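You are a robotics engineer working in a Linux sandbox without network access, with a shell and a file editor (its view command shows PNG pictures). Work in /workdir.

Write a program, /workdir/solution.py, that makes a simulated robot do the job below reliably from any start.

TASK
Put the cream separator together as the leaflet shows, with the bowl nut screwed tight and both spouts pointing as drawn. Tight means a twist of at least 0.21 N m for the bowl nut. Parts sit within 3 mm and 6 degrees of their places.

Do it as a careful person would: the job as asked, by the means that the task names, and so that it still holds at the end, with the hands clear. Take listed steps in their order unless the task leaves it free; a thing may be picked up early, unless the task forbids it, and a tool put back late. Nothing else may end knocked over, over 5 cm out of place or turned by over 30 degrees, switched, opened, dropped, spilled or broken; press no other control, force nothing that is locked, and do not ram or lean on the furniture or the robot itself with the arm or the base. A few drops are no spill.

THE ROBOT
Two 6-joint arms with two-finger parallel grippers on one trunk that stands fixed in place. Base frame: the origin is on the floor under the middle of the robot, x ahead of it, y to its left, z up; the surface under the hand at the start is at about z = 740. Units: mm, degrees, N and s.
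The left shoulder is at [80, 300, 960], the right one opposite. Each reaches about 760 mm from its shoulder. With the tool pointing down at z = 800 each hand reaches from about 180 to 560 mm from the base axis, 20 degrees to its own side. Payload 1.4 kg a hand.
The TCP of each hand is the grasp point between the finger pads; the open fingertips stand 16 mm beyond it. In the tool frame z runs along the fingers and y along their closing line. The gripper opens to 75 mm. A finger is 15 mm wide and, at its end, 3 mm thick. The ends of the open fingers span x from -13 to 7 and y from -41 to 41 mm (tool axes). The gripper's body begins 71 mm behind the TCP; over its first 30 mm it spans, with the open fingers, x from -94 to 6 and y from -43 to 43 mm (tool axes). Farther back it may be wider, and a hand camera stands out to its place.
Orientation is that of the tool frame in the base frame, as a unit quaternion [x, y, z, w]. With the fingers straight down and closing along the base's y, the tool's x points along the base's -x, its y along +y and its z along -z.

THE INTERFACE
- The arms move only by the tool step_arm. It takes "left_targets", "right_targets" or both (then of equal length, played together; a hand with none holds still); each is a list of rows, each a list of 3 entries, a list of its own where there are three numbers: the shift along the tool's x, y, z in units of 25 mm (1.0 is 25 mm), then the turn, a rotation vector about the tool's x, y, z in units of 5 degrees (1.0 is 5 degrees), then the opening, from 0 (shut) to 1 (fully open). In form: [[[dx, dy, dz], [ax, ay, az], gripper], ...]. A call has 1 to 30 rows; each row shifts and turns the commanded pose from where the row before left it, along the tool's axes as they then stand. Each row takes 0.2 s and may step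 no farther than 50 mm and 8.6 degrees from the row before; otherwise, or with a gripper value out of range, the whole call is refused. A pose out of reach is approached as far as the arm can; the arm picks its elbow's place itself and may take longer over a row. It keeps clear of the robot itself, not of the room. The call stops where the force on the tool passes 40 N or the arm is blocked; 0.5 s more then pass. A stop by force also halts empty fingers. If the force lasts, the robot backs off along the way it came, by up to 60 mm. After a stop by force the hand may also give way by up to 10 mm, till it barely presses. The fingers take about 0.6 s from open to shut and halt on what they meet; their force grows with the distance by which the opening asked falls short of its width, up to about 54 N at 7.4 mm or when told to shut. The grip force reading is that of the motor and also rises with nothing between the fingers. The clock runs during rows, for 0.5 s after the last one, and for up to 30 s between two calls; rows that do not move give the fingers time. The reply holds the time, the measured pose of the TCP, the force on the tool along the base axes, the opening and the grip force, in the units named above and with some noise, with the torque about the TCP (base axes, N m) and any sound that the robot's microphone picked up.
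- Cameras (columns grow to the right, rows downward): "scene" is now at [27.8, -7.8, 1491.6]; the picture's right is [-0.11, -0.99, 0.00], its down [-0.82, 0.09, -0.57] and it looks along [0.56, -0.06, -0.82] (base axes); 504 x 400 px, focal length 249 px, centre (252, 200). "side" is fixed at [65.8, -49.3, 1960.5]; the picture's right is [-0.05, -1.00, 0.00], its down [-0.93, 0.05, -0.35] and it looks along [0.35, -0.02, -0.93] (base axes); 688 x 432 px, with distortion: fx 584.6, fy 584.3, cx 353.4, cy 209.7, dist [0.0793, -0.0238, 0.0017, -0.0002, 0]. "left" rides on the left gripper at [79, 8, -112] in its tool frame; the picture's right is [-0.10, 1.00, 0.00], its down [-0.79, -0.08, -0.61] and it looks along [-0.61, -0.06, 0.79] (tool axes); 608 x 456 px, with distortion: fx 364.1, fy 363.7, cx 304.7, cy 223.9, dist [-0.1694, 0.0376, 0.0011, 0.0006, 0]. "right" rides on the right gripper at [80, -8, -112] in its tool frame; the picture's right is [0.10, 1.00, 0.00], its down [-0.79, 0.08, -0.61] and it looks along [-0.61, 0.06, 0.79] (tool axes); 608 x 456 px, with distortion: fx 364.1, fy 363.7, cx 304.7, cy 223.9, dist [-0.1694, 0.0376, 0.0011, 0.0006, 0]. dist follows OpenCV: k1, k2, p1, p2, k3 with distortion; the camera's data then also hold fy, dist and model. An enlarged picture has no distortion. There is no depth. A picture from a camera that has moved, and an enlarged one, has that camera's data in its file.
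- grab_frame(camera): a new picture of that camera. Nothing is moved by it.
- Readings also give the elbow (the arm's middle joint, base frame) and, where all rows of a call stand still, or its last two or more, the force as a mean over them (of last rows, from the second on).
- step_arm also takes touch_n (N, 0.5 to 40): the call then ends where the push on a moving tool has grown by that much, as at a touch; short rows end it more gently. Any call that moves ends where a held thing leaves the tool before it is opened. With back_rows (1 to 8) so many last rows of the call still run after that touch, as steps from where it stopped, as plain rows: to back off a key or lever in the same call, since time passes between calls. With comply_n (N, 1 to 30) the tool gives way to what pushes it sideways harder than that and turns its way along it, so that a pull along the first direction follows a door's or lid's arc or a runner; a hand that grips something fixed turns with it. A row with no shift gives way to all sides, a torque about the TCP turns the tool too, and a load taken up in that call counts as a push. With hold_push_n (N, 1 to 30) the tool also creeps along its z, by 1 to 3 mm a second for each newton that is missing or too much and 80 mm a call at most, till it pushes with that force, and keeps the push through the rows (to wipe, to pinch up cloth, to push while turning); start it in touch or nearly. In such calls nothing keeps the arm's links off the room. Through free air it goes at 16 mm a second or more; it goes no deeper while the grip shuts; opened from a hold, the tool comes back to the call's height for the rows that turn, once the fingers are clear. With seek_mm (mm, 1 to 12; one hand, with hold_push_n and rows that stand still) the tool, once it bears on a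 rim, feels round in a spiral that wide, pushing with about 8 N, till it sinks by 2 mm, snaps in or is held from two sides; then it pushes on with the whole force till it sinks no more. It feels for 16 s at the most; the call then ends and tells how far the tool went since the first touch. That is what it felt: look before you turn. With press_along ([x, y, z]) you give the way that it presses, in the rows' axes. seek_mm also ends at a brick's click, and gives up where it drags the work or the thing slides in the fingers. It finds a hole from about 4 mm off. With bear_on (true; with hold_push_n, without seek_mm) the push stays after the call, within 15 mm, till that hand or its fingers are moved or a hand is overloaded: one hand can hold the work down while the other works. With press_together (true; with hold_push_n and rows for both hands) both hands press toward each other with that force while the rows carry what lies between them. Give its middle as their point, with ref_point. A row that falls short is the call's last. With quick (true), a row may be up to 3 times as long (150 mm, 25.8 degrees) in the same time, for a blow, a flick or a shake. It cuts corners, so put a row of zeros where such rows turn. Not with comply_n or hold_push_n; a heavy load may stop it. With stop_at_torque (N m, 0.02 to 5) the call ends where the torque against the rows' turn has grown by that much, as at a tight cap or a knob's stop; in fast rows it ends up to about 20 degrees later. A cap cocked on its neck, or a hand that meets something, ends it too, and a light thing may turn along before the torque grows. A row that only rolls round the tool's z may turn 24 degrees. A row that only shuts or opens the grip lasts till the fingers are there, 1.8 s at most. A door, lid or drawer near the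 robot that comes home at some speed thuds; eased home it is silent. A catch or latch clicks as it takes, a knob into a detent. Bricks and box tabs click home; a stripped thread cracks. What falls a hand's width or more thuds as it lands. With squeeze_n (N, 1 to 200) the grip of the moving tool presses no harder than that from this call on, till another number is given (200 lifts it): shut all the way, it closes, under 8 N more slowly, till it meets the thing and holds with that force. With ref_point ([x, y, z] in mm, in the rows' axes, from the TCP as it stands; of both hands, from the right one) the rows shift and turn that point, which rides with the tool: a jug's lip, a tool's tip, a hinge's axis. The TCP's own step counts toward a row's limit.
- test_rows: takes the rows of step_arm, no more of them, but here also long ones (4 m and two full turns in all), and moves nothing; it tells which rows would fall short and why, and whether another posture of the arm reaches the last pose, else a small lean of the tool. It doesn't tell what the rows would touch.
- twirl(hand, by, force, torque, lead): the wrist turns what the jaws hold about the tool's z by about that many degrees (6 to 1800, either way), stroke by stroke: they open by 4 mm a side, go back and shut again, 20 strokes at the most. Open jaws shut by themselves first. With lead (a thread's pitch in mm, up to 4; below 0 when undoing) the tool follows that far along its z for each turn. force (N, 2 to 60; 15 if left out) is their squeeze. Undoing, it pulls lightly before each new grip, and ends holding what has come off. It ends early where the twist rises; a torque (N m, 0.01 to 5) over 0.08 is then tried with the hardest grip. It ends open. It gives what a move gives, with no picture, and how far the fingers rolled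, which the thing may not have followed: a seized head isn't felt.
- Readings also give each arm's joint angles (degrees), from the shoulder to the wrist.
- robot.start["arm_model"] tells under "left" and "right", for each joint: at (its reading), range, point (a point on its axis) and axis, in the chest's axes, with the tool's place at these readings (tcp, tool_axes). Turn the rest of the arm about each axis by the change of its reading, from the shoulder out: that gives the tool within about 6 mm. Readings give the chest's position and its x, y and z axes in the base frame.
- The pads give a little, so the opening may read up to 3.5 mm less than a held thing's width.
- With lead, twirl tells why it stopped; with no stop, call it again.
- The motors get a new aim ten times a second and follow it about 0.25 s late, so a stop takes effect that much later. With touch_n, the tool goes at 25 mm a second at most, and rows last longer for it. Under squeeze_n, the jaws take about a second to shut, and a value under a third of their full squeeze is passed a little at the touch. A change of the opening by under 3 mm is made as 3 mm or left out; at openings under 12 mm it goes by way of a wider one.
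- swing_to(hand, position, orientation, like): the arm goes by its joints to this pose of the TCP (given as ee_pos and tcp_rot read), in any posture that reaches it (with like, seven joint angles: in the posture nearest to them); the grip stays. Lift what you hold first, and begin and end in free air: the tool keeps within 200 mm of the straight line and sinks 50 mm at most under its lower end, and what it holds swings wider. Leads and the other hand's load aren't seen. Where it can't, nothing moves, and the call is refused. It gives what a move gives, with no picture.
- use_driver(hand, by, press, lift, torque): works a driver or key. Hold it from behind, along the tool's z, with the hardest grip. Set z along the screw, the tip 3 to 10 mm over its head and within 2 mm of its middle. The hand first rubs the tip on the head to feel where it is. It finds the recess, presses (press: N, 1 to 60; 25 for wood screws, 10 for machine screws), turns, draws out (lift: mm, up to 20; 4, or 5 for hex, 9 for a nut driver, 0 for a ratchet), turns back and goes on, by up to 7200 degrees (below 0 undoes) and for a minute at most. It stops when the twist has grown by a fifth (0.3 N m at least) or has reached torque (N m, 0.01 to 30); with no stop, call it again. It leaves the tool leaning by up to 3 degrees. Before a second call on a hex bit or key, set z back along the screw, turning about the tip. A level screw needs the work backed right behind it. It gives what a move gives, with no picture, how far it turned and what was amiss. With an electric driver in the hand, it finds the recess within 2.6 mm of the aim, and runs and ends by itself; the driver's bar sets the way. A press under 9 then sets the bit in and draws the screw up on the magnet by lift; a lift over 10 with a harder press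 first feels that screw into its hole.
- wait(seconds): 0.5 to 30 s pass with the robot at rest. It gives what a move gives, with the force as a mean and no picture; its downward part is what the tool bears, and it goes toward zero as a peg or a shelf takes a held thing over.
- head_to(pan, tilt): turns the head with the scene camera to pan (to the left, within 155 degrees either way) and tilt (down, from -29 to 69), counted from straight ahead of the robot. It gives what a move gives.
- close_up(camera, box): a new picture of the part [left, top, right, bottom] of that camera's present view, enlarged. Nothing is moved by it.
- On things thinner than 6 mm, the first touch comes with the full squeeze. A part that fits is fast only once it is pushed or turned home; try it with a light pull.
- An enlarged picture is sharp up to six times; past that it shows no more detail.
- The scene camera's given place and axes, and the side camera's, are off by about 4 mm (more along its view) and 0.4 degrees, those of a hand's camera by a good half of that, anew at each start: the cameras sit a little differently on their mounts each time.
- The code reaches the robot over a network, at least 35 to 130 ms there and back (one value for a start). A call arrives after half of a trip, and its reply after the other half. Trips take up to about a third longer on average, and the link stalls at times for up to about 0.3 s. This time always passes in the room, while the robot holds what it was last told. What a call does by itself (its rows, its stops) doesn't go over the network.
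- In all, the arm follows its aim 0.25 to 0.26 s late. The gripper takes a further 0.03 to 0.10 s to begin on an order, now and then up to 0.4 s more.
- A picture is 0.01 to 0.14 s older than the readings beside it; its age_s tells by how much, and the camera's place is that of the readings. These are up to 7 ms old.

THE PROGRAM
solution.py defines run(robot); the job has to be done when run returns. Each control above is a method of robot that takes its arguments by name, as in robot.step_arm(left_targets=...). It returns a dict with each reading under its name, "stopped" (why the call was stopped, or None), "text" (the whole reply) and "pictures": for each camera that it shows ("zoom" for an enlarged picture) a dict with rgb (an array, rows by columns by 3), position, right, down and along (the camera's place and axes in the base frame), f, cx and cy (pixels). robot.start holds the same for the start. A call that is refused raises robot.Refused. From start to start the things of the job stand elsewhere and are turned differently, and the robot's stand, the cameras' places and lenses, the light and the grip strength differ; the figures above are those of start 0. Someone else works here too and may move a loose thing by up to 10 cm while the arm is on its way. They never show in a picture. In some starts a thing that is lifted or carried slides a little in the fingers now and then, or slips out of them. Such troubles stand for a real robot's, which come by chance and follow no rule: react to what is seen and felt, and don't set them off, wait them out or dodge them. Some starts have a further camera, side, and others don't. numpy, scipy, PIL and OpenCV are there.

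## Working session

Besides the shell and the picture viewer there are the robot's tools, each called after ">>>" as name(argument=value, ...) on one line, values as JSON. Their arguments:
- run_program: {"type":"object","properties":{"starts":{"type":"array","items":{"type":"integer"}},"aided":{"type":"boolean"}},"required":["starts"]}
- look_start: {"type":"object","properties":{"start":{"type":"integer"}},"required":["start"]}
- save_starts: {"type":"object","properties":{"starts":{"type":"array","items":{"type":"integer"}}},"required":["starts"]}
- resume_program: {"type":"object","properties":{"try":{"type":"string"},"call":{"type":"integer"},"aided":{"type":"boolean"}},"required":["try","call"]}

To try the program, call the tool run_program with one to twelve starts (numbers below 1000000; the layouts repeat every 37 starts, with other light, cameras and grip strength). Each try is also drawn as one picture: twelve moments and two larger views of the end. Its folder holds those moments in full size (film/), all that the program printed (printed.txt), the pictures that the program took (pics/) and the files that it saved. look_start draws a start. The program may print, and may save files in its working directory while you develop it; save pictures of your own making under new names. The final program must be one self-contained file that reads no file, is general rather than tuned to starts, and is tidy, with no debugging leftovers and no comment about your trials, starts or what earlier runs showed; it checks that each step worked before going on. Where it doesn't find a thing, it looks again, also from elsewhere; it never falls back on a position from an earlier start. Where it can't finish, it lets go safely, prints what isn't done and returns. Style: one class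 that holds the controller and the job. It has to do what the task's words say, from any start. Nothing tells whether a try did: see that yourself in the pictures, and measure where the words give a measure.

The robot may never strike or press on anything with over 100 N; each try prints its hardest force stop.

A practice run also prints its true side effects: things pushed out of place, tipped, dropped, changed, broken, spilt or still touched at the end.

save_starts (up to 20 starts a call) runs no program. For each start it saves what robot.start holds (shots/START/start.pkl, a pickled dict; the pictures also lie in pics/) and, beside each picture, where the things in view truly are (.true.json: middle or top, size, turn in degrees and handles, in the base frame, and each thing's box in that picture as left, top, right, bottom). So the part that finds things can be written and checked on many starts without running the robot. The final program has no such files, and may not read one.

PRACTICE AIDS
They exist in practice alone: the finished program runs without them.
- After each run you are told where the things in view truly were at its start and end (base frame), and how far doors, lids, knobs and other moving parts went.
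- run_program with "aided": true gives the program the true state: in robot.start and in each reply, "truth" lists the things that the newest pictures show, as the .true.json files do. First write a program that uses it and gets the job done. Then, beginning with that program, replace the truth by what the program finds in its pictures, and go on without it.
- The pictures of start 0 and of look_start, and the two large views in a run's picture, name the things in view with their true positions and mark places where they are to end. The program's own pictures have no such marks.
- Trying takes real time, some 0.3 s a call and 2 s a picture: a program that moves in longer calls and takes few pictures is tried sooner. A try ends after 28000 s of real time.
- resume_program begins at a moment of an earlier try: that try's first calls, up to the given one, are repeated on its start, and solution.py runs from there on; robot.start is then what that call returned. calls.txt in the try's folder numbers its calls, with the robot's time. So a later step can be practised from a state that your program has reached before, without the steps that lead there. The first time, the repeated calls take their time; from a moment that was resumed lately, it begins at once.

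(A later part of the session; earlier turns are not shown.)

```bash
cd /workdir; cat src/a_geo.py | sed -n 1,242p; cat dev/off.py dev/dbg.py
```

```text
"""Put the cream separator together.

Both arms are calibrated from pictures of the parts. Each part is then measured,
gripped, measured again in the hand, lowered to its seat and checked there.
Units are mm, degrees, N and s; poses are 4 x 4 matrices in the base frame.
"""
from contextlib import suppress
from functools import cache
from itertools import product
from types import SimpleNamespace as Record

import cv2
import numpy as np
from numpy.linalg import inv, norm
from scipy.spatial import ConvexHull
from scipy.spatial.transform import Rotation

# ------------------------------------------------------------------ geometry

UP = np.array([0.0, 0.0, 1.0])


def rot(vector):
    return cv2.Rodrigues(np.radians(np.asarray(vector, float)))[0]


def rotvec(matrix):
    return Rotation.from_matrix(matrix[:3, :3]).as_rotvec(degrees=True)


def pose(position=(0, 0, 0), turn=(0, 0, 0)):
    matrix = np.eye(4)
    matrix[:3, :3] = turn if np.ndim(turn) == 2 else rot(turn)
    matrix[:3, 3] = position
    return matrix


def nudge(change):
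    """The pose of a six-vector: a turn, then a shift."""
    return pose(change[3:], change[:3])


def apply(matrix, points):
    return np.asarray(points) @ matrix[:3, :3].T + matrix[:3, 3]


def raised(matrix, height):
    return pose(height * UP) @ matrix


def swung(matrix, centre, angle):
    """A pose turned about the vertical through a centre."""
    return pose(centre, angle * UP) @ pose(-np.asarray(centre)) @ matrix


def blend(start, end, share):
    turn = rot(share * rotvec(end @ inv(start))) @ start[:3, :3]
    return pose(start[:3, 3] + share * (end - start)[:3, 3], turn)


def straight(start, end, step):
    """Poses at most a step apart from one pose to another."""
    count = int(max(norm((end - start)[:3, 3]) / step, norm(rotvec(end @ inv(start))) / 5)) + 1
    return [blend(start, end, share) for share in np.linspace(0, 1, count + 1)]


def unit(vectors):
    return vectors / np.maximum(norm(vectors, axis=-1, keepdims=True), 1e-9)


def bearing(vector):
    return np.degrees(np.arctan2(vector[1], vector[0]))


def lean(matrix):
    return np.degrees(np.arccos(np.clip(matrix[2, 2], -1, 1)))


def unturned(matrix):
    """The pose with the same origin and z axis, but no turn about that axis."""
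    return pose(matrix[:3, 3], unit(np.array([1e-8 - matrix[1, 2], matrix[0, 2], 0])) * lean(matrix))


def yaw(matrix):
    return bearing(unturned(matrix)[:3, :3].T @ matrix[:3, 0])


def wrap(angle):
    return (angle + 180) % 360 - 180


def local_twists(matrix):
    """World twists (columns) of small turns and shifts along a pose's own axes."""
    axes = matrix[:3, :3].T
    spin = np.radians(axes)
    return np.block([[spin, np.cross(matrix[:3, 3], spin)], [np.zeros((3, 3)), axes]]).T


# ------------------------------------------------------------------ the arms

HANDS = ("left", "right")
OTHER = {"left": "right", "right": "left"}
SHOULDER = {"left": np.array([60.0, 300, 960]), "right": np.array([60.0, -300, 960])}
JOINT_SIGN = {"left": np.array([-1, 1, 1, 1, 1, 1]), "right": np.array([1, 1, 1, 1, -1, -1])}
JOINT_ZERO = np.array([0, 0, 90, 90, 90, 0])
JOINT_LOW = np.array([-140, -80, -84, -170, -80, -112])
JOINT_HIGH = np.array([140, 112, 80, -5, 80, 112])
STICTION = np.array([0.08, 0.55, 0.25, 0.15, 0.2, 0.15])
FLEX = np.array([0, 0.042, 0.035, 0.2, 0.45, 0.3])
STIFFNESS = np.radians([80, 80, 80, 10, 10, 10])
BACKLASH = np.array([-0.13, -0.03, 0, -0.015, -0.03, -0.03])
LINKS = [(0, 0, 0), (20, 0, 0), (0, 0, 264), (245, 0, 60), (0, 0, -74), (0, 0, 0)]
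AXES = np.eye(3)[[2, 1, 1, 1, 0, 2]]
MASSES = np.array([0, 1.4, 1.0, 0.45, 0.4, 0.8])
MASS_CENTRES = np.array([(0, 0, 0), (0, 0, 130), (120, 0, 55), (0, 0, -50), (0, 0, -10), (-10, 0, -80)])
FLANGE_TO_TOOL = pose((-44, 0, -166.3), (0, 180, 0))
MOUNT = {"left": pose((79.15, 7.35, -111.49), (-28.43, -31.35, 91.72)),
         "right": pose((79.5, -7.71, -112.14), (-30.57, -27.7, 81.08))}
# A parked hand is out of the head's view of the table, and its camera sees the base past the narrowed fingers.
PARK = {"left": np.array([31.0, 4, -10, -16, -42, -75]), "right": np.array([-31.0, 4, -10, -16, 42, 75])}
SPAN, NARROW = 75.0, 14.0
RISES = list(product((0, *range(880, 1200, 50)), (9, 0.5)))
SIDESTEPS = [(0, 0, 0)] + [tuple(length * rot((angle + length) * UP)[0]) for length in (45, 75) for angle in range(0, 360, 60)]


def chain(hand, angles):
    """The frames of the six joints and of the tool."""
    frames = [pose(SHOULDER[hand])]
    for link, axis, angle in zip(LINKS, AXES, angles):
        frames.append(frames[-1] @ pose(link, axis * angle))
    return np.array(frames[1:] + [frames[-1] @ FLANGE_TO_TOOL])


def forward(hand, angles):
    return chain(hand, angles)[-1]


def inverse(hand, tool):
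    """The elbow-up joint angles for a tool pose, or None beyond reach."""
    flange = tool @ inv(FLANGE_TO_TOOL)
    wrist = flange[:3, 3] - SHOULDER[hand]
    swing = bearing(wrist)
    turn = rot(-swing * UP) @ flange[:3, :3]
    pitch = np.arctan2(turn[0, 2], turn[2, 2])
    out, rise = norm(wrist[:2]) - 20 + 74 * np.sin(pitch), wrist[2] + 74 * np.cos(pitch)
    upper, fore, reach = 264, np.hypot(245, 60), np.hypot(out, rise)
    if not 30 < reach < upper + fore - 0.2:
        return None
    lift = np.arctan2(out, rise) - np.arccos((upper**2 + reach**2 - fore**2) / (2 * upper * reach))
    elbow = np.arcsin((upper**2 + fore**2 - reach**2) / (2 * upper * fore)) + np.arctan2(60, 245)
    side, roll = -np.arcsin(np.clip(turn[1, 2], -1, 1)), np.arctan2(turn[1, 0], turn[1, 1])
    return np.r_[swing, np.degrees([lift, elbow, pitch - lift - elbow, side, roll])]


def joint_twists(frames):
    """World twists (columns) of one degree at each joint."""
    spin = np.radians(np.einsum("jab,jb->ja", frames[:6, :3, :3], AXES))
    return np.c_[spin, np.cross(frames[:6, :3, 3], spin)].T


def jacobian(frames, point):
    """Turn (degrees) and shift of a point on the tool for one degree at each joint."""
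    twists = joint_twists(frames)
    return np.r_[np.degrees(twists[:3]), twists[3:] + np.cross(twists[:3].T, point).T]


def gravity(frames):
    """The torque of the arm's weight about each joint (N m)."""
    centres = np.einsum("jab,jb->ja", frames[:6, :3, :3], MASS_CENTRES) + frames[:6, :3, 3]
    twists = np.degrees(joint_twists(frames))
    rise = twists[5, :, None] + np.outer(twists[0], centres[:, 1]) - np.outer(twists[1], centres[:, 0])
    return -9.81e-3 * np.triu(rise) @ MASSES


def read_joints(reply, hand):
    """Joint angles, refined by the finer reading of the tool's pose."""
    angles = (np.delete(reply[hand + "_joint angles"], 2) - JOINT_ZERO) * JOINT_SIGN[hand]
    tool = pose(reply[hand + "_ee_pos"], Rotation.from_quat(reply[hand + "_tcp_rot"]).as_matrix())
    frames = chain(hand, angles)
    error = np.r_[rotvec(tool @ inv(frames[-1])), (tool - frames[-1])[:3, 3]]
    slope = jacobian(frames, tool[:3, 3])
    weighted = slope.T / np.repeat([0.06, 0.08], 3) ** 2
    return angles + np.linalg.solve(weighted @ slope + np.eye(6) / 0.035**2, weighted @ error)


def room(angles):
    """How far the joints are from the ends of their working range."""
    return min((angles - JOINT_LOW).min(), (JOINT_HIGH - angles).min())


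def spare_reach(angles):
    """How much farther the wrist could go from the shoulder."""
    return 516 * (1 - np.cos(np.radians(angles[2] + 76.2) / 2))


def as_easy(other, angles):
    """Whether another posture is well within the arm's range, or at least as far as this one."""
    return other is not None and room(other) > min(room(angles), 0) - 0.1 and spare_reach(other) > min(spare_reach(angles), 8) - 0.1


def lifted(hand, angles, height, stiffness):
    """A like posture with the tool at least so high, drawn in or, the less the stiffer, tipped up as needed."""
    tool, outward = forward(hand, angles), rot(angles[0] * UP)
    for pull, tip in sorted(product(range(0, 250, 30), range(0, 50, 8)), key=lambda pair: pair[0] + stiffness * pair[1]):
        position = tool[:3, 3] + max(0, height - tool[2, 3]) * UP - pull * outward[:, 0]
        higher = inverse(hand, pose(position, rot(-tip * outward[:, 1]) @ tool[:3, :3]))
        if as_easy(higher, angles):
            return higher
    return angles


def shifted(hand, angles, shift):
    """A like posture with the tool shifted, if there is one."""
    other = inverse(hand, pose(shift) @ forward(hand, angles))
    return other if as_easy(other, angles) else angles


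def paced(hand, corners):
    """Postures one row apart along a polygon in joint space, starting and ending gently."""
    dense = np.vstack([np.linspace(a, b, 5, endpoint=False) for a, b in zip(corners, corners[1:])] + corners[-1:])
    tools = [forward(hand, angles) for angles in dense]
    time = np.cumsum([0] + [max(norm((b - a)[:3, 3]) / 34, norm(rotvec(inv(a) @ b)) / 7.5) for a, b in zip(tools, tools[1:])])
    count = int(time[-1]) + 3
    way = np.cumsum([0] + [min(3, i + 1, count - i) for i in range(count)] + [0])
    return np.array([np.interp(way / way[-1] * time[-1], time, joint) for joint in dense.T]).T


def hand_balls(hand, opening):
    """Balls (x, y, z, radius) that fill the fingers, the gripper's body and its camera."""
    balls = [(81, MOUNT[hand][1, 3], -115, 18), (50, 0, -122, 13), (22, 0, -122, 13), (-44, 0, -125, 45), (-44, 0, -166, 45)]
    balls += product((-76, -44, -12), (-27, 0, 27), [-86], [22])
    for z in (14.5, 11, 7, 2, -4, -11, -19, -28, -39, -52, -64):
        half = np.interp(z, (-53, -13, 15), (12, 3.8, 1.5))
        back = np.interp(z, (-53, -18, 15), (-94, -38, -4.5))
        for x in np.linspace(back + half, 6.5 - half, int((6.5 - back) / (2.2 * half))):
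            balls += [(x, side * (opening / 2 + half), z, half) for side in (1, -1)]
    return np.array(balls)


def slanted(position, heading, tilt):
    """The tool pointing down, with its tip swung out by a tilt toward a heading."""
    return pose(position, rot(heading * UP) @ rot((0, 180 - tilt, 0)))
import os,pickle,time,glob
os.environ.get('NB') or os.system('sh /workdir/dev/build.sh')
from sol import *
from util import mont
np.set_printoptions(precision=2,suppress=True,linewidth=200)
TRUTH=pickle.load(open('/workdir/dev/truth.pkl','rb'))
NAMES={'bowl bottom':'bottom','rubber ring':'ring','distributor cone':'cone','cone disc':'disc','necked disc':'neck','bowl hood':'hood','milk spout':'milk','cream spout':'cream','float chamber':'chamber','float':'float','bowl nut':'nut','tank stopper':'plug','supply tank':'tank'}
def foot(t):
    c=np.array(t['centre'],float);c[2]=t['foot_top_z'][0]
    if 'spout' in t['name']:c-=33*rot(t['yaw']*UP)[:,0]
    return c
def fake(s):return Assembler(Record(start=pickle.load(open('/workdir/shots/%d/start.pkl'%(s%37),'rb'))))
def draw(A,view,things=None,k=1,marks=False,box=None):
    im=view.lens['rgb'];o=np.zeros(2)
    if box is not None:
        box=np.maximum(np.array(box).astype(int),0);im=im[box[1]:box[3],box[0]:box[2]];o=box[:2]
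    im=cv2.resize(im,None,fx=k,fy=k,interpolation=cv2.INTER_CUBIC);C=A.camera_frame(view)[0]
    ms=view.marks if marks else [A.edges_of(view,C,t,450) for t in (A.things if things is None else things)]
    for m in ms:
        if not m:continue
        P=project(view.lens,apply(A.seen_from(view,C,m.thing),m.points))
        for i,p in enumerate(P):cv2.circle(im,tuple((((p-o+.5)*k-.5)*16).astype(int).tolist()),14,(0,255,0) if not hasattr(m,'hits') or m.hits[i] else (255,0,255),-1,cv2.LINE_AA,4)
    return im
def crop(A,view,t,size=300,**k):
    C=A.camera_frame(view)[0];X=apply(A.seen_from(view,C,t),t.form.middle);p=project(view.lens,X);r=t.form.bound*1.1*view.lens['f']/X[2]
    return draw(A,view,k.pop('things',[t]),size/2/r,box=np.r_[p-r,p+r],**k)
def fingers(A):return [g for h in HANDS for g in A.arms[h].grip[:2]]
def poserr(A,s):
    P=[(spot(t)[:2],min((foot(x)[:2] for x in TRUTH[s%37] if NAMES[x['name']]==t.kind),key=lambda x:norm(x-spot(t)[:2]))) for t in A.things if t.kind in [NAMES[x['name']] for x in TRUTH[0]]]
    a,b=(np.array(P)@[1,1j]).T;k=np.polyfit(b-450,a-b,1);r=a-b-np.polyval(k,b-450)
    return 'shift %.1f %.1f scale %.2f%% rot %.2f rms %.2f max %.2f'%(k[1].real,k[1].imag,100*k[0].real,57.3*k[0].imag,abs(r).std()+abs(r).mean()*0+np.sqrt((abs(r)**2).mean())*0,abs(r).max())
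_S={}
def RD(d):return '/workdir/runs/%03d_start%d'%d if isinstance(d,tuple) else '/workdir/runs/'+d
_J={}
def pic(d,l):
    import json
    if d not in _J:_J[d]=[(f,json.load(open(f))) for f in sorted(glob.glob(RD(d)+'/pics/*.json')) if 'true' not in f]
    e,f=min((abs(j['f']-l['f'])+abs(j['cx']-l['cx'])+abs(j['cy']-l['cy'])+norm(np.array(j['position'])-l['position']),f) for f,j in _J[d])
    assert e<1,e
    l['rgb']=cv2.imread(f[:-4]+'png')[:,:,::-1].copy()
def at(d,n,tag='fit'):
    "state at picture n"
    if d not in _S:_S[d]=snaps(RD(d))
    A=Assembler.__new__(Assembler);x=thaw(A,[b for m,t,b in _S[d] if m==n-(tag in('fit','pre')) and t==tag][-1])
    if tag in('fit','pre'):
        for v in x[0]:pic(d,v.lens)
    return (A,*x)
def show(L,cols=2,size=(608,456),allthings=False):
    ims=[];lab=[]
    for d,n in L:
        A,V,t=at(d,n)
        for v in V:ims.append(draw(A,v,A.things if allthings else [t]));lab.append('%s %d %s'%(d,n,v.camera[0]))
    mont(ims,cols,size=size,labels=lab)
def loads(f):
    f=open(f,'rb');o=[]
    while True:
        try:o.append(pickle.load(f))
        except Exception:return o
def sends(d,lo=0,hi=1e9,pr=True):
    f=open(RD(d)+'/send.pkl','rb');o=[]
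    while True:
        try:o.append(pickle.load(f))
        except Exception:break
    g=lambda v,k=1:' '.join('%.*f'%(k,x) for x in v)
    for n,ins,h,c0,a0,pl,path,a1,F,T,op,held in o:
        if pr and lo<=n<=hi:print(n,ins[:3],len(path),'dc',g(path[-1]-c0),'| res',g(path[-1]-a1),'| p',g(apply(forward(h,a1),(2,0,10))),'| F',g(F,0))
    return o
def tru(v,name):return [(t['centre'],t['foot_top_z']) for t in v.lens['truth'] if t['name']==name]


import pickle,time,traceback,glob,io,os,weakref,zlib
class Limit(Exception):pass
np.set_printoptions(precision=1,suppress=True,linewidth=200)
class Pic(np.ndarray):pass
class Prox:
    def __init__(s,r,n=0):s.r=r;s.n=n;s.limit=n+1700;s.start=r.start;s.Refused=r.Refused
    def __getattr__(s,k):
        def f(**a):
            if s.n>s.limit:s.limit+=40;raise Limit()
            try:o=getattr(s.r,k)(**a)
            finally:s.n+=1
            for c,l in o.get('pictures',{}).items():l['n']=s.n+1;l['cam']=c;l['truth']=o.get('truth')
            return o
        return f
class Pk(pickle.Pickler):
    def persistent_id(s,o):
        if isinstance(o,np.ndarray) and o.dtype==np.uint8 and o.ndim==3:return ('rgb',o.shape)
        if isinstance(o,Record) and hasattr(o,'stops') and o is HANDLING[o.kind]:return ('way',o.kind)
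        if isinstance(o,Record) and hasattr(o,'hulls'):return ('form',[k for k in SHAPES if SHAPES[k] is o][0])
class Up(pickle.Unpickler):
    def persistent_load(s,p):return np.broadcast_to(np.uint8(0),p[1]) if p[0]=='rgb' else (HANDLING if p[0]=='way' else SHAPES)[p[1]]
def snaps(d):
    f=open(d+'/snap.pkl','rb');o=[]
    while True:
        try:o.append(pickle.load(f))
        except Exception:return o
def thaw(A,b):
    d=Up(io.BytesIO(zlib.decompress(b) if b[0]==120 else b)).load();A.__dict__.update(d[0]);A.cache={};return d[1]
def fmt(x):
    if isinstance(x,Record):
        if hasattr(x,'kind'):return x.kind
        if hasattr(x,'tilt'):return '%s t%d s%d h%d y%.0f c%.1f%s%s'%(x.hand[0],x.tilt,x.side,x.heading,yaw(x.place),x.cost,' cr'*x.cramped,'' if x.fitting else ' relay %s lean %.0f'%(x.place[:3,3],lean(x.place)))
        if hasattr(x,'lens'):return 'pic%s'%x.lens.get('n')
    if isinstance(x,np.ndarray) and x.shape==(4,4):return str(x[:3,3])
    if isinstance(x,float):return '%.2f'%x
    return str(x)
class Dbg(Assembler):
    def __init__(s,robot,n=0):
        s.f=open('log.txt','w');s.sf=open('snap.pkl','wb');s.depth=0;super().__init__(Prox(robot,n))
    def log(s,*a):print('#%d %.0fs'%(s.robot.n,s.reply['time_s'])+' '*s.depth,*map(fmt,a),file=s.f,flush=True)
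    def snap(s,tag,*extra):
        if s.first_view:s.first_view.marks=[]
        d={k:v for k,v in s.__dict__.items() if k not in('robot','f','sf','cache','depth') and not callable(v)};b=io.BytesIO();Pk(b).dump((d,extra));pickle.dump((s.robot.n,tag,zlib.compress(b.getvalue())),s.sf);s.sf.flush()
    def rel(s,t):
        w=s.where(t);return '%s lean %s'%(w[:3,3]-spot(s.base),np.degrees(w[:2,2]))
    def ft(s,h):return 'F%s T%s o%.1f'%(np.array(s.reply[h+'_ft_force']),s.reply[h+'_ft_torque'],s.reply[h+'_opening'])
    def camera_frame(s,v):
        if not hasattr(v,"slack"):v.slack=unknown([0]*6) if v.camera=="scene" else v.postures[v.camera].slack
        return super().camera_frame(v)
    def close_view(s,*a):
        v=super().close_view(*a)
        pickle.dump((s.robot.n,v.lens.get('truth'),[t.kind for t in s.things if t.hand]),open('truth.pkl','ab'));v.lens['truth']=None
        return v
    was=None
    def track(s,views,t,*a,**k):
        s.snap('pre',[Record(**dict(v.__dict__,marks=[])) for v in views],t,a,k);s.was=s.where(t);return super().track(views,t,*a,**k)
    def shown(s,*a):
        s.sc=super().shown(*a);return s.sc
    def confirm(s,views,t,*a):
        try:return super().confirm(views,t,*a)
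        finally:
            d=s.where(t);w=d if s.was is None else s.was;s.was=None
            s.log('  see',t,views[-1],' '.join('%.2f'%x for x in s.sc),s.rel(t),*([] if w is d else ['d',(d-w)[:3,3],'%.0f'%norm(rotvec(d@inv(w)))]),*(['amiss %.1f'%s.amiss(t)] if t.kind in POINTED else []))
            s.snap('fit',[Record(**dict(v.__dict__,marks=[])) for v in views],t)
    def tumble(s,views,*a):
        s.snap('tumble',[Record(**dict(v.__dict__,marks=[])) for v in views],*a);t0=time.process_time();r=super().tumble(views,*a);t=r[1]
        s.log('  tumble',views[-1],r[0],apply(placed(t),t.form.middle),'lean %.0f dir %.0f cpu %.0f'%(lean(placed(t)),bearing(placed(t)[:,2]),time.process_time()-t0));return r
    def suspects(s,v,k):
        v.camera=='scene' and cv2.imwrite('table%d.png'%s.robot.n,v.lens['rgb'][...,::-1]);s.snap('suspects',v,k);return super().suspects(v,k)
    def calibrate(s,v):
        cv2.imwrite('first.png',v.lens['rgb'][...,::-1]);return super().calibrate(v)
    def look_at_stack(s,t):
        a=[s.tool(h) for h in HANDS];r=super().look_at_stack(t);c=s.seat(t.kind)
        if s.inside in('centre',None):s.snap('fit',[Record(**dict(v.__dict__,marks=[])) for v in r[0]],t);s.log('   tank',s.rel(s.stack[min(18,len(s.stack)-1)]))
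        s.log('  stack',*[apply(s.tool(h)@inv(x),c)-c for h,x in zip(HANDS,a)],*['%s %s%s'%(x.kind[:2],(spot(x)-spot(s.base))[:2],' %.1f'%s.amiss(x) if x.kind in POINTED else '') for x in s.stack[1:] if HANDLING[x.kind].play]);return r
    def settle(s,h,g,p,*a,**k):
        n=s.robot.n
        try:return super().settle(h,g,p,*a,**k)
        finally:s.log('  settle',s.robot.n-n,apply(g,p)-apply(s.tool(h),p),rotvec(g@inv(s.tool(h))))
    def trace(s,h,tools,**k):
        try:return super().trace(h,tools,**k)
        finally:
            if s.inside in('lower',):s.log('  at',s.rel(s.held(h)) if s.held(h) else '%.1f'%bearing(s.tool(h)[:,1]),s.ft(h))
    inside=None
    def send(s,h,path,**k):
        a=s.arms[h];b=(a.command,a.angles,a.play)
        try:return super().send(h,path,**k)
        finally:
            pickle.dump((s.robot.n,s.inside,h,*b,np.array(path),a.angles,s.reply[h+'_ft_force'],s.reply[h+'_ft_torque'],s.reply[h+'_opening'],bool(s.held(h))),open('send.pkl','ab'))
            x=[l for l in s.reply['text'].split('\n') if not l.startswith(('time_s','left','right','chest','head','stopped')) and 'so far' not in l]
            if x:s.log('TEXT',x)
            if s.inside=='press_home':s.log('  push',s.rel(s.held(h)) if s.held(h) else '',s.ft(h))
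def spy(name):
    def f(s,*a,**k):
        if name=='install':s.snap('install',*a)
        quiet=name in('work_fingers','sweep','plan','accept')
        if not quiet:s.log(name,*a)
        s.depth+=1;o=s.inside;s.inside=name;r='EXC'
        try:r=getattr(Assembler,name)(s,*a,**k);return r
        except Exception as e:
            if not hasattr(e,'seen'):e.seen=1;s.log('!!',name,repr(e)[:200])
            raise
        finally:
            s.depth-=1;s.inside=o
            if quiet:s.log(name,*a,'->',r,*([s.ft(a[0])] if name=='sweep' else []))
            elif r is not None and not isinstance(r,str):s.log(name,'->',r)
    setattr(Dbg,name,f)
for n in 'install grip press_home put_on set_aside align lower let_go accept screw_down tighten search recover work_fingers sweep plan aim centre tuck_in inspect'.split():
    if hasattr(Assembler,n):spy(n)
def resume(robot,d,n):
    A=Dbg(robot,n);thaw(A,[b for m,t,b in snaps('/workdir/runs/'+d) if m==n][-1])
    A.first_view.lens['rgb']=cv2.imread('/workdir/runs/%s/first.png'%d)[...,::-1].copy();cv2.imwrite('first.png',A.first_view.lens['rgb'][...,::-1]);return A
```

```bash
cd /workdir; cat src/b_shapes.py src/e_see.py
```

```text
# ------------------------------------------------------------------ shapes

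TABLE = 740.0
PERCH = {"disc": 23, "neck": 23, "ring": 9, "plug": 16}
PEGS = np.array([(x, y, 0) for x in (-41, 41) for y in (123, 41, -41, -123)])
PARTS = ("bottom", "ring", "cone") + ("disc",) * 7 + ("neck", "hood", "nut", "milk", "cream", "chamber", "float", "tank", "plug")
SEARCH_ORDER = ("tank", "milk", "cream", "chamber", "float", "plug", "disc", "neck", "bottom", "hood", "cone", "ring", "nut")
FINGERS = {"finger+": 0.5, "finger-": -0.5}
# The tilt at which a part rests on its side, where that is not a right angle.
LYING = {"bottom": 113, "cone": 113, "neck": 122}
POINTED = {"base": 16, "rest": 90, "milk": 180, "cream": 180}


def box(x, y, z):
    return np.array(list(product(x, y, z)), float)


def polyline(*points):
    return list(zip(points, points[1:]))


def rectangle(x, y, z):
    return polyline((x[0], y[0], z), (x[1], y[0], z), (x[1], y[1], z), (x[0], y[1], z), (x[0], y[0], z))


def shape(colour, profile=(), smooth=(), lines=(), blocks=(), patches=()):
    """A turned profile (radius, height), with straight edges and convex blocks added.

    The profile runs anticlockwise; its corners listed in smooth show no edge.
    Patches are points on the blocks that show the colour too.
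    """
    profile = np.array(profile, float).reshape(-1, 2)
    corners = np.vstack([np.c_[side * profile[:, 0], 0 * profile[:, 0], profile[:, 1]] for side in (1, -1)] + list(blocks))
    middle = (corners.min(0) + corners.max(0)) / 2
    return Record(colour=colour, profile=profile, smooth=smooth, lines=np.array(lines, float).reshape(-1, 2, 3),
                  blocks=blocks, hulls=[np.unique(ConvexHull(block).equations.round(5), axis=0) for block in blocks],
                  patches=np.reshape(patches, (-1, 3)), middle=middle, bound=norm(corners - middle, axis=1).max(),
                  radius=profile[:, 0].max(initial=0), height=corners[:, 2].max())


def cup(colour, height, inside, **extras):
    """One of the parts that stack on the base's rim."""
    wall = [(47.8, 0), (49.6, 0), (52, 3.1), (52, 6.5), (56, 6.5), (56, height), (54.2, height), (52.4, height - 2.1)]
    return shape(colour, wall + inside + [(47.8, 0)], smooth=(0, 6), **extras)


def spout(colour, height, inside, root, tip):
    """A cup with a channel along x, given by the height of its underside at its root and tip."""
    def along(y, z):
        return np.r_[box([55], y, root + np.array(z)), box([122.3], y, tip + np.array(z))]

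    lines = [along([side * y], [z]) for side in (1, -1) for y, z in ((9, 0), (9, 16), (6.8, 16))]
    lines += [box([122.3], [9 * side], (tip, tip + 16)) for side in (1, -1)]
    blocks = [along((-8.9, 8.9), (0.1, 2)), along((6.9, 8.9), (0.1, 15.9)), along((-6.9, -8.9), (0.1, 15.9))]
    patches = [np.linspace(*along([side * y], [z]), 8)[1:] for side in (1, -1) for y, z in ((9.2, 8), (6.6, 9), (2, 2.3))]
    return cup(colour, height, inside, lines=lines, blocks=blocks, patches=patches)


def finger(side):
    """A finger, with its pad in the plane y = 0."""
    mirror = np.array([1, side, 1])
    tip, waist = box((-4.5, 6.5), (0, 3.3), [15.8]), box((-33, 6.5), (1, 8.2), [-13])
    knee, root = box((-62, 6.5), (2, 18.2), [-37]), box((-94, 6.5), (3, 25), (-53, -70))
    lines = [((6.5, 3.8, 12), (6.5, 7.6, -10)), ((6.5, 10.3, -18), (6.5, 21.95, -46)),
             ((-6.5, 0, 13), (-14, 0, 5)), ((-24, 0.55, -5), (-44, 2.05, -24))]
    return shape("black", lines=np.array(lines) * mirror,
                 blocks=[np.r_[a, b] * mirror for a, b in polyline(tip, waist, knee, root)])


SHAPES = {
    "base": shape("red", [(0, 0), (70, 7.6), (57, 100), (56.9, 111.5), (54, 111.6), (52.5, 109.5), (52.5, 99.5), (12, 99.6),
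                          (12.2, 105.6), (6.4, 105.6), (6.5, 112.8), (3.3, 118.4), (0, 120)], smooth=(2,),
                  lines=rectangle((-79.7, 79.7), (-79.7, 79.7), 5.6), blocks=[box((-79, 79), (-79, 79), (0, 5))]),
    "bottom": shape("steel", [(0, 0), (34.9, 0.1), (35.1, 10.3), (33.5, 10.2), (31.9, 8.7), (31.8, 4.5), (10.9, 4.4), (10.9, 16.4),
                              (7, 16.5), (7, 77), (5.4, 79.5), (0, 79.5)], smooth=(3,)),
    "ring": shape("black", [(27.2, 0), (30.3, 0), (30.9, 0.6), (31, 3.2), (30.3, 4), (27.2, 4), (26.5, 3.3), (26.5, 0.6), (27.2, 0)],
                  smooth=(0, 1, 4, 5, 8)),
    "cone": shape("white", [(22, 0), (24.25, 0.3), (15.1, 8), (10.6, 8), (10.6, 32.5), (8.3, 38.5), (7.3, 38.4), (7.4, 6), (22, 0)],
                  smooth=(0, 2, 5, 7, 8)),
    "disc": shape("steel", [(24, 0), (26, 0.6), (15.4, 9.8), (10.9, 9.8), (10.9, 8), (15, 8), (24, 0)], smooth=(0, 4, 5, 6)),
    "neck": shape("brass", [(24, 0), (26, 0.6), (15.4, 9.8), (13.5, 9.8), (13.6, 20.6), (10.9, 20.6), (10.8, 8), (15, 8), (24, 0)],
                  smooth=(0, 7, 8)),
    "hood": shape("steel", [(29, 0), (31.3, 0.2), (31.4, 34.3), (17.5, 46.7), (17.6, 58), (7.3, 58.4), (7.3, 55), (15, 55), (15, 45),
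                            (29, 33), (29, 0)], smooth=(0, 6, 7, 8, 9, 10)),
    "nut": shape("brass", [(7.2, 0), (15.7, 0.3), (15.9, 10.5), (14.9, 11.6), (7.2, 11.6), (7.2, 0)], smooth=(0, 5)),
    "milk": spout("blue", 58.5, [(52.6, 41), (24.5, 54.6), (25, 51.7), (48, 40.3)], 38, 31.2),
    "cream": spout("yellow", 33.5, [(52.6, 14.5), (21.7, 19.5), (21.8, 17), (48, 13)], 12, 3.1),
    "chamber": cup("white", 42.6, [(52.6, 9.3), (34, 9.3), (34, 18.5), (31, 18.5), (31, 9.3), (4.3, 9.3), (4.5, 6.5), (48, 6.5)]),
    "float": shape("orange", [(0, 0), (26.4, 0), (29, 2.6), (29, 9.6), (26, 12.6), (7, 12.6), (7, 24.6), (5.5, 26.1), (0, 26.1)]),
    "tank": shape("steel", [(47.8, 0), (49.6, 0), (52, 3.1), (52, 6.5), (56.2, 6.5), (65.1, 12.3), (73.8, 21.3), (80.9, 33), (85.3, 48),
                            (86.7, 63), (86.5, 81.5), (87.6, 82.3), (87.6, 83.9), (85.1, 84), (84.5, 63), (79, 34), (66, 14.5), (56, 9),
                            (9.6, 9), (9.5, 26.8), (7.6, 26.5), (5.7, 25), (5.7, 6), (48, 6), (47.8, 0)],
                  smooth=(0, 4, 5, 6, 7, 8, 9, 14, 15, 16, 17, 21)),
    "plug": shape("green", [(0, 0), (3.5, 0), (5.5, 4), (5.5, 17), (10, 17), (10, 18.8), (4.4, 22.9), (4.5, 67.4), (9, 71.5),
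                            (9, 89.5), (0, 90)]),
    "rack": shape(None, [(12, 12), (12, 34), (6.5, 34), (6.5, 12)],
                  blocks=[box((-80, 80), (-162, 162), (0, 12))] + [peg + box((-6, 6), (-6, 6), (12, 37)) for peg in PEGS]),
    "rest": shape(None, lines=rectangle((-37, 37), (9, 16), 9) + rectangle((-37, 37), (-16, -9), 9),
                  blocks=[box((-37, 37), (-16, 16), (0, 8.8))]),
    "finger+": finger(1),
    "finger-": finger(-1),
    "stand": shape(None, blocks=[box((-100, 170), (-430, 430), (700, 855))]),
    "shoulder": shape(None, [(0, -200), (88, -200), (88, 75), (0, 75)]),
    "palm": shape(None, blocks=[box((-94, 6.5), (-43, 43), (-64, -200))]),
}


def depth(form, turn, point=(0, 0, 0)):
    """How far a shape that is turned so reaches below a point of it."""
    return turn[2, :3] @ point - (form.profile @ (-norm(turn[:2, 2]), turn[2, 2])).min()


def attitudes(kind):
    """Turns that cover all the ways in which a kind of part can lie, most finely those on its side."""
    tips = [(tip, 23) for tip in range(0, 91 if kind in ("ring", "nut") else 181, 15)] + [(LYING.get(kind, 90), 59)]
    if kind in POINTED:
        tips = [(tip, 15) for tip in (0, 20, 45, 90, 160, 180)]
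    return [rot(tip * rot(direction * UP)[:, 1]) @ rot(spin * UP) for tip, count in tips
            for direction in np.linspace(0, 360, int(count * np.sin(np.radians(tip))) + 1, endpoint=False)
            for spin in range(0, 360, 20 if kind in POINTED else 360)]


def tipped(form, ground, heading, tip):
    """The pose of a shape over a spot on the ground that it touches, tipped toward a heading."""
    turn = rot(tip * rot(heading * UP)[:, 1])
    return pose(ground - np.r_[form.middle[2] * turn[:2, 2], -depth(form, turn)], turn)


def safe_tip(form):
    """How far a shape may be tipped and yet surely fall back on its foot."""
    return np.degrees(np.arctan2(form.profile[1, 0], surface(form, 100)[:, 2].mean())) - 18


def outline(form, eye, step):
    """Points, tangents and surface normals along a shape's edges and its silhouette from an eye."""
    rows = [np.zeros((0, 9))]
    sides = np.diff(form.profile, axis=0)
    normals = unit(sides[:, ::-1] * (1, -1))
    facing = np.arctan2(eye[1], eye[0])

    def turned(angle, *sections):
        return [np.c_[r * np.cos(angle), r * np.sin(angle), z + 0 * angle] for r, z in sections]

    for i, corner in enumerate(form.profile):
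        if corner[0] > 1 and i not in form.smooth:
            angle = facing + np.linspace(0, 2 * np.pi, int(np.clip(2 * np.pi * corner[0] / step, 10, 120)), endpoint=False)
            point, normal = turned(angle, corner, unit(normals[max(i - 1, 0):i + 1].sum(0)))
            rows.append(np.c_[point, -np.sin(angle), np.cos(angle), 0 * angle, normal])
    for corner, side, normal in zip(form.profile, sides, normals):
        if normal[0] > 0.01 and norm(side) > 2.5:
            cosine = (corner[0] - normal[1] * (eye[2] - corner[1]) / normal[0]) / max(norm(eye[:2]), 1e-6)
            if abs(cosine) < 1:
                count = int(max(1, 1.5 * norm(side) / step))
                section = corner + np.outer(np.tile(np.arange(count) + 0.5, 2) / count, side)
                angle = facing + np.arccos(cosine) * np.repeat((1, -1), count)
                rows.append(np.hstack(turned(angle, section.T, unit(side), normal)))
    for start, end in form.lines:
        count = int(max(1, norm(end - start) / step))
        point = start + np.outer((np.arange(count) + 0.5) / count, end - start)
        rows.append(np.c_[point, np.tile(unit(end - start), (count, 1)), 15 * unit(eye - point)])
    return np.split(np.vstack(rows), 3, axis=1)


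def surface(form, count):
    """Points spread evenly over the turned surface, just outside it."""
    sides = np.diff(form.profile, axis=0)
    area = np.r_[0, np.cumsum(norm(sides, axis=1) * (form.profile[1:, 0] + form.profile[:-1, 0]))]
    along = np.interp((np.arange(count) + 0.5) / count * area[-1], area, np.arange(len(area)))
    index = along.astype(int)
    r, z = (form.profile[index] + sides[index] * (along % 1)[:, None] + 0.2 * unit(sides[index, ::-1] * (1, -1))).T
    angle = 2.39996 * np.arange(count)
    return np.r_[np.c_[r * np.cos(angle), r * np.sin(angle), z], form.patches]


def hides(form, eye, points):
    """Which points a shape hides from an eye, all in the shape's frame."""
    hidden = np.zeros(len(points), bool)
    rays = unit(eye - points)
    near = np.flatnonzero(norm(np.cross(form.middle - points, rays), axis=1) < form.bound + 1)
    if len(near) and len(form.profile):
        (px, py, pz), (dx, dy, dz) = points[near].T[..., None], rays[near].T[..., None]
        (r0, z0), (dr, rise) = form.profile[:-1].T, np.diff(form.profile, axis=0).T
        rise = np.where(abs(rise) < 0.01, 0.01, rise)
        radius, growth = r0 + dr / rise * (pz - z0), dr / rise * dz
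        a, b, c = dx**2 + dy**2 - growth**2, px * dx + py * dy - radius * growth, px**2 + py**2 - radius**2
        square = b * b - a * c
        for sign in (1, -1):
            way = (sign * np.sqrt(abs(square)) - b) / (a + 1e-12)
            hidden[near] |= ((square > 0) & (way > 0.05) & (abs((pz + way * dz - z0) / rise - 0.5) <= 0.5)
                             & (way < norm(eye - points[near], axis=1)[:, None])).any(1)
    for hull in form.hulls if len(near) else ():
        here, there = points[near] @ hull[:, :3].T + hull[:, 3], hull[:, :3] @ eye + hull[:, 3]
        way = here / (here - there + 1e-12)
        hidden[near] |= np.where(here > there, way, 0).max(1, initial=0) < np.where(here < there, way, 1).min(1, initial=1)
    return hidden


def distance(form, points):
    """The distance of points from a shape's surface; at its blocks a lower bound."""
    gaps = [(points @ hull[:, :3].T + hull[:, 3]).max(1) for hull in form.hulls]
    if len(form.profile):
        (r0, z0), (dr, dz) = form.profile[:-1].T, np.diff(form.profile, axis=0).T
        r, z = np.hypot(points[:, :1], points[:, 1:2]) - r0, points[:, 2:] - z0
        share = np.clip((r * dr + z * dz) / (dr**2 + dz**2), 0, 1)
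        inside = (((z >= 0) != (z >= dz)) & ((z * dr - r * dz) * dz > 0)).sum(1) % 2
        gaps.append(np.hypot(r - share * dr, z - share * dz).min(1) * (1 - 2 * inside))
    return np.min(gaps, axis=0)


Trouble = RuntimeError


class Assembler:
    """The controller of both arms and the job."""

    def __init__(self, robot):
        cv2.setNumThreads(1)
        self.robot = robot
        self.reply = robot.start
        self.lenses = dict(robot.start["pictures"])
        self.wood, self.cache = {}, {}
        self.things, self.stack = [], []
        self.fixtures = [body("stand", np.eye(4))] + [body("shoulder", pose(SHOULDER[hand])) for hand in HANDS]
        self.base = self.first_view = None
        self.tried, self.inspected = [], []
        self.scene_error = unknown([0.4] * 3 + [4, 4, 8])
        self.arms = {}
        for hand in HANDS:
            angles = read_joints(self.reply, hand)
            self.arms[hand] = Record(
                angles=angles, command=angles.copy(), play=np.zeros(6), lash=np.zeros(6), opening=SPAN,
                zero=unknown([0.7, 0.7, 0.7, 3.5, 3.5, 3.5]), sag=unknown([0, 0.01, 0.01, 0.08, 0.2, 0.1]),
                root=unknown([0.6, 1.2, 0.1, 14, 10, 8]), mount=unknown([0.25] * 3 + [2, 2, 4]), slack=self.fresh_slack(),
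                grip=[body(kind, np.eye(4), hand=hand) for kind in ("finger+", "finger-", "palm")])

    # -------------------------------------------------------------- frames
    # Each comes with its terms: the unknowns it depends on, and their world twists.

    @staticmethod
    def fresh_slack():
        """The part of the joints' errors that changes from one posture to the next."""
        return unknown([0.08, 0.05, 0.07, 0.12, 0.15, 0.08])

    def posture(self, hand):
        arm = self.arms[hand]
        return Record(angles=arm.angles + BACKLASH * arm.lash, load=gravity(chain(hand, arm.angles)),
                      slack=arm.slack, opening=self.reply[hand + "_opening"])

    def root(self, hand):
        return pose(SHOULDER[hand]) @ nudge(self.arms[hand].root.value) @ pose(-SHOULDER[hand])

    def true_chain(self, hand, angles, load):
        """The true frames of the joints and the tool at given readings."""
        arm = self.arms[hand]
        return self.root(hand) @ chain(hand, angles + arm.zero.value + (FLEX + arm.sag.value) * load)

    def tool_frame(self, hand, posture):
        arm, frames = self.arms[hand], self.true_chain(hand, posture.angles + posture.slack.value, posture.load)
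        twists = joint_twists(frames)
        return frames[-1], [(arm.zero, twists), (arm.sag, twists * posture.load), (posture.slack, twists),
                            (arm.root, local_twists(pose(SHOULDER[hand])))]

    def camera_frame(self, view):
        if view.camera == "scene":
            left, _, right = np.linalg.svd(np.c_[view.lens["right"], view.lens["down"], view.lens["along"]])
            camera = pose(view.lens["position"], left @ right) @ nudge(self.scene_error.value + view.slack.value)
            return camera, [(self.scene_error, local_twists(camera)), (view.slack, local_twists(camera))]
        tool, terms = self.tool_frame(view.camera, view.postures[view.camera])
        mount = self.arms[view.camera].mount
        camera = tool @ MOUNT[view.camera] @ nudge(mount.value)
        return camera, terms + [(mount, local_twists(camera))]

    def thing_frame(self, view, thing):
        if not thing.hand:
            return placed(thing), []
        tool, terms = self.tool_frame(thing.hand, view.postures[thing.hand])
        slide = FINGERS.get(thing.kind, 0) * view.postures[thing.hand].opening
        return tool @ pose((0, slide, 0)) @ placed(thing), terms

    def seen_from(self, view, camera, thing):
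        """A thing's pose in the frame of a camera."""
        return inv(camera) @ self.thing_frame(view, thing)[0]

    def tool(self, hand):
        return self.tool_frame(hand, self.posture(hand))[0]

    def where(self, thing):
        return self.tool(thing.hand) @ placed(thing) if thing.hand else placed(thing)

    def believe(self, thing, place):
        """Take a thing to have a pose, as surely as its last one; a held thing turns about the finger pads."""
        if thing.hand:
            locate(thing, inv(self.tool(thing.hand)) @ place, thing.change.spread, thing.way.point)
        else:
            locate(thing, place, thing.change.spread)

    # -------------------------------------------------------------- looking

    def view_of(self, camera, lens, near=False):
        postures = {hand: self.posture(hand) for hand in HANDS}
        slack = postures[camera].slack if camera in HANDS else unknown([0.07, 0.07, 0, 0, 0, 0])
        return Record(camera=camera, lens=lens, postures=postures, slack=slack, wood=self.wood.get(camera), near=near, marks=[])

    def filtered(self, view, function, *arguments):
        """A function of a view's picture; the latest results are kept."""
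        key = (id(view), function, arguments)
        self.cache[key] = self.cache.pop(key, None) or (view, function(view.lens["rgb"], *arguments))
        if len(self.cache) > 12:
            del self.cache[next(iter(self.cache))]
        return self.cache[key][1]

    def wide_view(self, camera):
        """A whole picture; the table's wood in it is the reference for colours."""
        self.lenses[camera] = self.robot.grab_frame(camera=camera)["pictures"][camera]
        view = self.view_of(camera, self.lenses[camera])
        eye = self.camera_frame(view)[0]
        table = apply(inv(eye), grid(range(300, 700, 16), range(-500, 500, 16), [TABLE]))
        table = table[self.visible(view, eye, table)]
        if len(table) > 60 or view.wood is None:
            pixels = project(view.lens, table) if len(table) else grid(range(0, 400, 9), range(0, 150, 9))
            view.wood = self.wood[camera] = tuple(np.median(sample(tones(view.lens["rgb"], 12), pixels[None])[0], axis=0))
        return view

    def close_view(self, camera, centre, radius):
        """An enlarged picture of a ball in space."""
        lens = self.lenses[camera]
        eye = self.camera_frame(self.view_of(camera, lens))[0]
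        point = apply(inv(eye), centre)
        size = np.array(lens["rgb"].shape[1::-1])
        half = size * np.clip(radius * lens["f"] / max(point[2], 1) / size[1], 1 / 11, 0.48)
        middle = np.clip(project(lens, point), half, size - half)
        reply = self.robot.close_up(camera=camera, box=np.r_[middle - half, middle + half].round().astype(int).tolist())
        return self.view_of(camera, reply["pictures"]["zoom"], camera in HANDS)

    def table_view(self):
        """One sharp picture of the whole table, joined from enlarged pictures of the scene camera."""
        wide = self.wide_view("scene")
        lens, size = wide.lens, np.array(wide.lens["rgb"].shape[1::-1])
        corners = project(lens, apply(inv(self.camera_frame(wide)[0]), box((170, 800), (-680, 680), (TABLE, TABLE + 60))))
        low, high = np.maximum(corners.min(0), 0).astype(int), np.minimum(corners.max(0), size).astype(int)
        gain = 900 / lens["f"]
        joined = dict(lens, f=900.0, fy=900.0, dist=None, cx=float((lens["cx"] - low[0]) * gain), cy=float((lens["cy"] - low[1]) * gain))
        joined["rgb"] = np.zeros((*((high - low) * gain).astype(int)[::-1], 3), np.uint8)
        counts = np.ceil((high - low) * gain / size).astype(int)
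        tile = (high - low) / counts
        for index in grid(*map(range, counts)):
            edges = np.r_[np.maximum(low + index * tile - 3, 0), np.minimum(low + (index + 1) * tile + 3, size)]
            zoom = self.robot.close_up(camera="scene", box=edges.astype(int).tolist())["pictures"]["zoom"]
            scale = joined["f"] / zoom["f"]
            shift = [joined[c] - 0.5 - scale * (zoom[c] - 0.5) for c in ("cx", "cy")]
            cv2.warpAffine(zoom["rgb"], np.c_[scale * np.eye(2), shift], joined["rgb"].shape[1::-1], joined["rgb"],
                           cv2.INTER_LINEAR, cv2.BORDER_TRANSPARENT)
        return self.view_of("scene", joined)

    def visible(self, view, camera, points, thing=None, alone=False):
        """Which points, given in the camera's frame, can be seen; alone, only the thing itself hides any."""
        shown = in_picture(view.lens, points) | alone
        blockers = [] if alone else without(self.things + self.arms["left"].grip + self.arms["right"].grip, thing)
        if thing is not None and thing.kind not in FINGERS:
            blockers.append(thing)
        for other in blockers[::-1]:
            back = inv(self.seen_from(view, camera, other))
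            shown[shown] = ~hides(other.form, back[:3, 3], apply(back, points[shown]))
        return shown

    def edges_of(self, view, camera, thing, count, alone=False):
        """About so many points on a thing's edges, less the hidden ones."""
        relative = self.seen_from(view, camera, thing)
        middle = apply(relative, thing.form.middle)
        scale = view.lens["f"] / max(middle[2], 40)
        if not in_picture(view.lens, middle, -(thing.form.bound + 80 * alone) * scale):
            return None
        length = 2 * np.pi * np.delete(thing.form.profile[:, 0], thing.form.smooth).sum()
        points, tangents, normals = outline(thing.form, inv(relative)[:3, 3], max(length / count, 5 / scale))
        shown = self.visible(view, camera, apply(relative, points + 0.15 * normals), thing, alone)
        return Record(thing=thing, points=points[shown], tangents=tangents[shown], scale=scale) if shown.sum() >= 8 else None

    # -------------------------------------------------------------- fitting

    def match(self, view, things, reach, shift=(0, 0, 0)):
        """Note the picture's edges within a reach (mm) of the edges of the things, or of the things shifted."""
        camera = inv(pose(shift)) @ self.camera_frame(view)[0]
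        things = [thing for thing in things if thing.kind not in FINGERS or thing.hand == view.camera]
        marks = [mark for mark in (self.edges_of(view, camera, thing, 450) for thing in things) if mark]
        for mark in marks:
            mark.pixels, mark.normals = across(view.lens, self.seen_from(view, camera, mark.thing), mark.points, mark.tangents)
            span = int(max(2, reach * mark.scale))
            mark.offsets, mark.strengths = find_edges(self.filtered(view, tones), mark.pixels, mark.normals, span)
        return marks

    def refine(self, views, free, width):
        """One robust least-squares step of the free unknowns; edges count within about a width (mm)."""
        ends = np.cumsum([len(block.value) for block in free])
        columns = {id(block): slice(end - len(block.value), end) for block, end in zip(free, ends)}
        matrix = np.diag(np.concatenate([block.spread**-2.0 for block in free]))
        pull = -matrix @ np.concatenate([block.value for block in free])

        def spanned(terms):
            twists = np.zeros((6, ends[-1]))
            for block, part in terms:
                if id(block) in columns:
                    twists[:, columns[id(block)]] = part
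            return twists

        for view in views:
            camera, camera_terms = self.camera_frame(view)
            for mark in view.marks:
                place, terms = self.thing_frame(view, mark.thing)
                twists = spanned(terms + [(mark.thing.change, local_twists(place @ inv(mark.thing.offset)))]) - spanned(camera_terms)
                points = apply(inv(camera) @ place, mark.points)
                moved = ((project(view.lens, points + 0.01 * np.eye(4, 3)[:, None]) - mark.pixels) * mark.normals).sum(2)
                slope = (moved[:3] - moved[3]).T @ camera[:3, :3].T / 0.01
                misses, sigma = mark.offsets - moved[3, :, None], max(0.5, width * mark.scale)
                trust = mark.strengths / (mark.strengths + 0.12) / (1 + (misses / sigma) ** 2) ** 2
                weight = trust.max(1) / (0.5**2 + (0.1 * mark.scale) ** 2) * min(1, 40 / len(points))
                rows = np.c_[np.cross(apply(camera, points), slope), slope]
                growth = slope @ (camera[:3, :3] @ points.mean(0)) * EDGE_BIAS / mark.thing.form.bound
                weighted = rows * weight[:, None]
                weighted -= np.outer(weight * growth, growth @ weighted) / (1 + weight @ growth**2)
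                matrix += twists.T @ (rows.T @ weighted @ twists)
                pull += misses[np.arange(len(points)), trust.argmax(1)] @ weighted @ twists
        change = np.linalg.solve(matrix, pull)
        for block in free:
            block.value = block.value + change[columns[id(block)]]

    def fit(self, views, things, free=None, reach=3.0, earlier=()):
        """Fit unknowns to the things' edges in the views; unless given, the things' poses and the views' slack."""
        if free is None:
            free = [thing.change for thing in things] + [view.slack for view in views]
        for span, widths in ((reach, reach * np.array([0.7, 0.5, 0.35, 0.25])), (2, (1, 0.7, 0.5, 0.4, 0.3, 0.3))):
            for view in views:
                view.marks = self.match(view, things, span)
            for width in widths:
                self.refine([*views, *earlier], free, width)

    def likeness(self, view, thing, shifts=np.zeros((1, 3)), step=1.0):
        """How well the picture shows a thing at each shift from its pose, for shifts a step apart."""
        camera, alone = self.camera_frame(view)[0], abs(shifts).max() > 30
        relative, mark = self.seen_from(view, camera, thing), self.edges_of(view, camera, thing, 200, alone)
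        if mark is None:
            return np.zeros(len(shifts))
        shifts = np.float32(shifts @ camera[:3, :3])[:, None]
        score = np.ones(len(shifts))
        if thing.form.colour:
            skin = apply(relative, surface(thing.form, 90))
            skin = np.float32(skin[self.visible(view, camera, skin, thing, alone)])
            if len(skin) < 4:
                return np.zeros(len(shifts))
            field = self.filtered(view, colour_field, thing.form.colour, view.wood, view.near)
            score = sample(field, project(view.lens, skin + shifts)).mean(1)
            score = np.sqrt(score) * (score > 0.2)
        likely = np.flatnonzero(score)
        nx, ny = across(view.lens, relative, mark.points, mark.tangents)[1].T
        wanted = np.float32(np.c_[nx * nx - ny * ny, 2 * nx * ny]).ravel() / (len(nx) + 4)
        points = np.float32(apply(relative, mark.points))
        for start in range(0, len(likely), 400):
            field, some = self.filtered(view, edge_field, max(1, round(0.55 * step * mark.scale))), likely[start:start + 400]
            score[some] *= sample(field, project(view.lens, points + shifts[some])).reshape(len(some), -1) @ wanted
        return score

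    def novelty(self, view, thing):
        """The share of a thing's edges in a view that no known thing accounts for."""
        camera = self.camera_frame(view)[0]
        marks = [self.edges_of(view, camera, other, 2000) for other in [thing] + self.things]
        own, *known = [project(view.lens, apply(self.seen_from(view, camera, mark.thing), mark.points)) if mark else np.zeros((1, 2))
                       for mark in marks]
        return np.mean(norm(own[:, None] - np.vstack(known), axis=2).min(1) > 3 + marks[0].scale / 2) if marks[0] else 0
```

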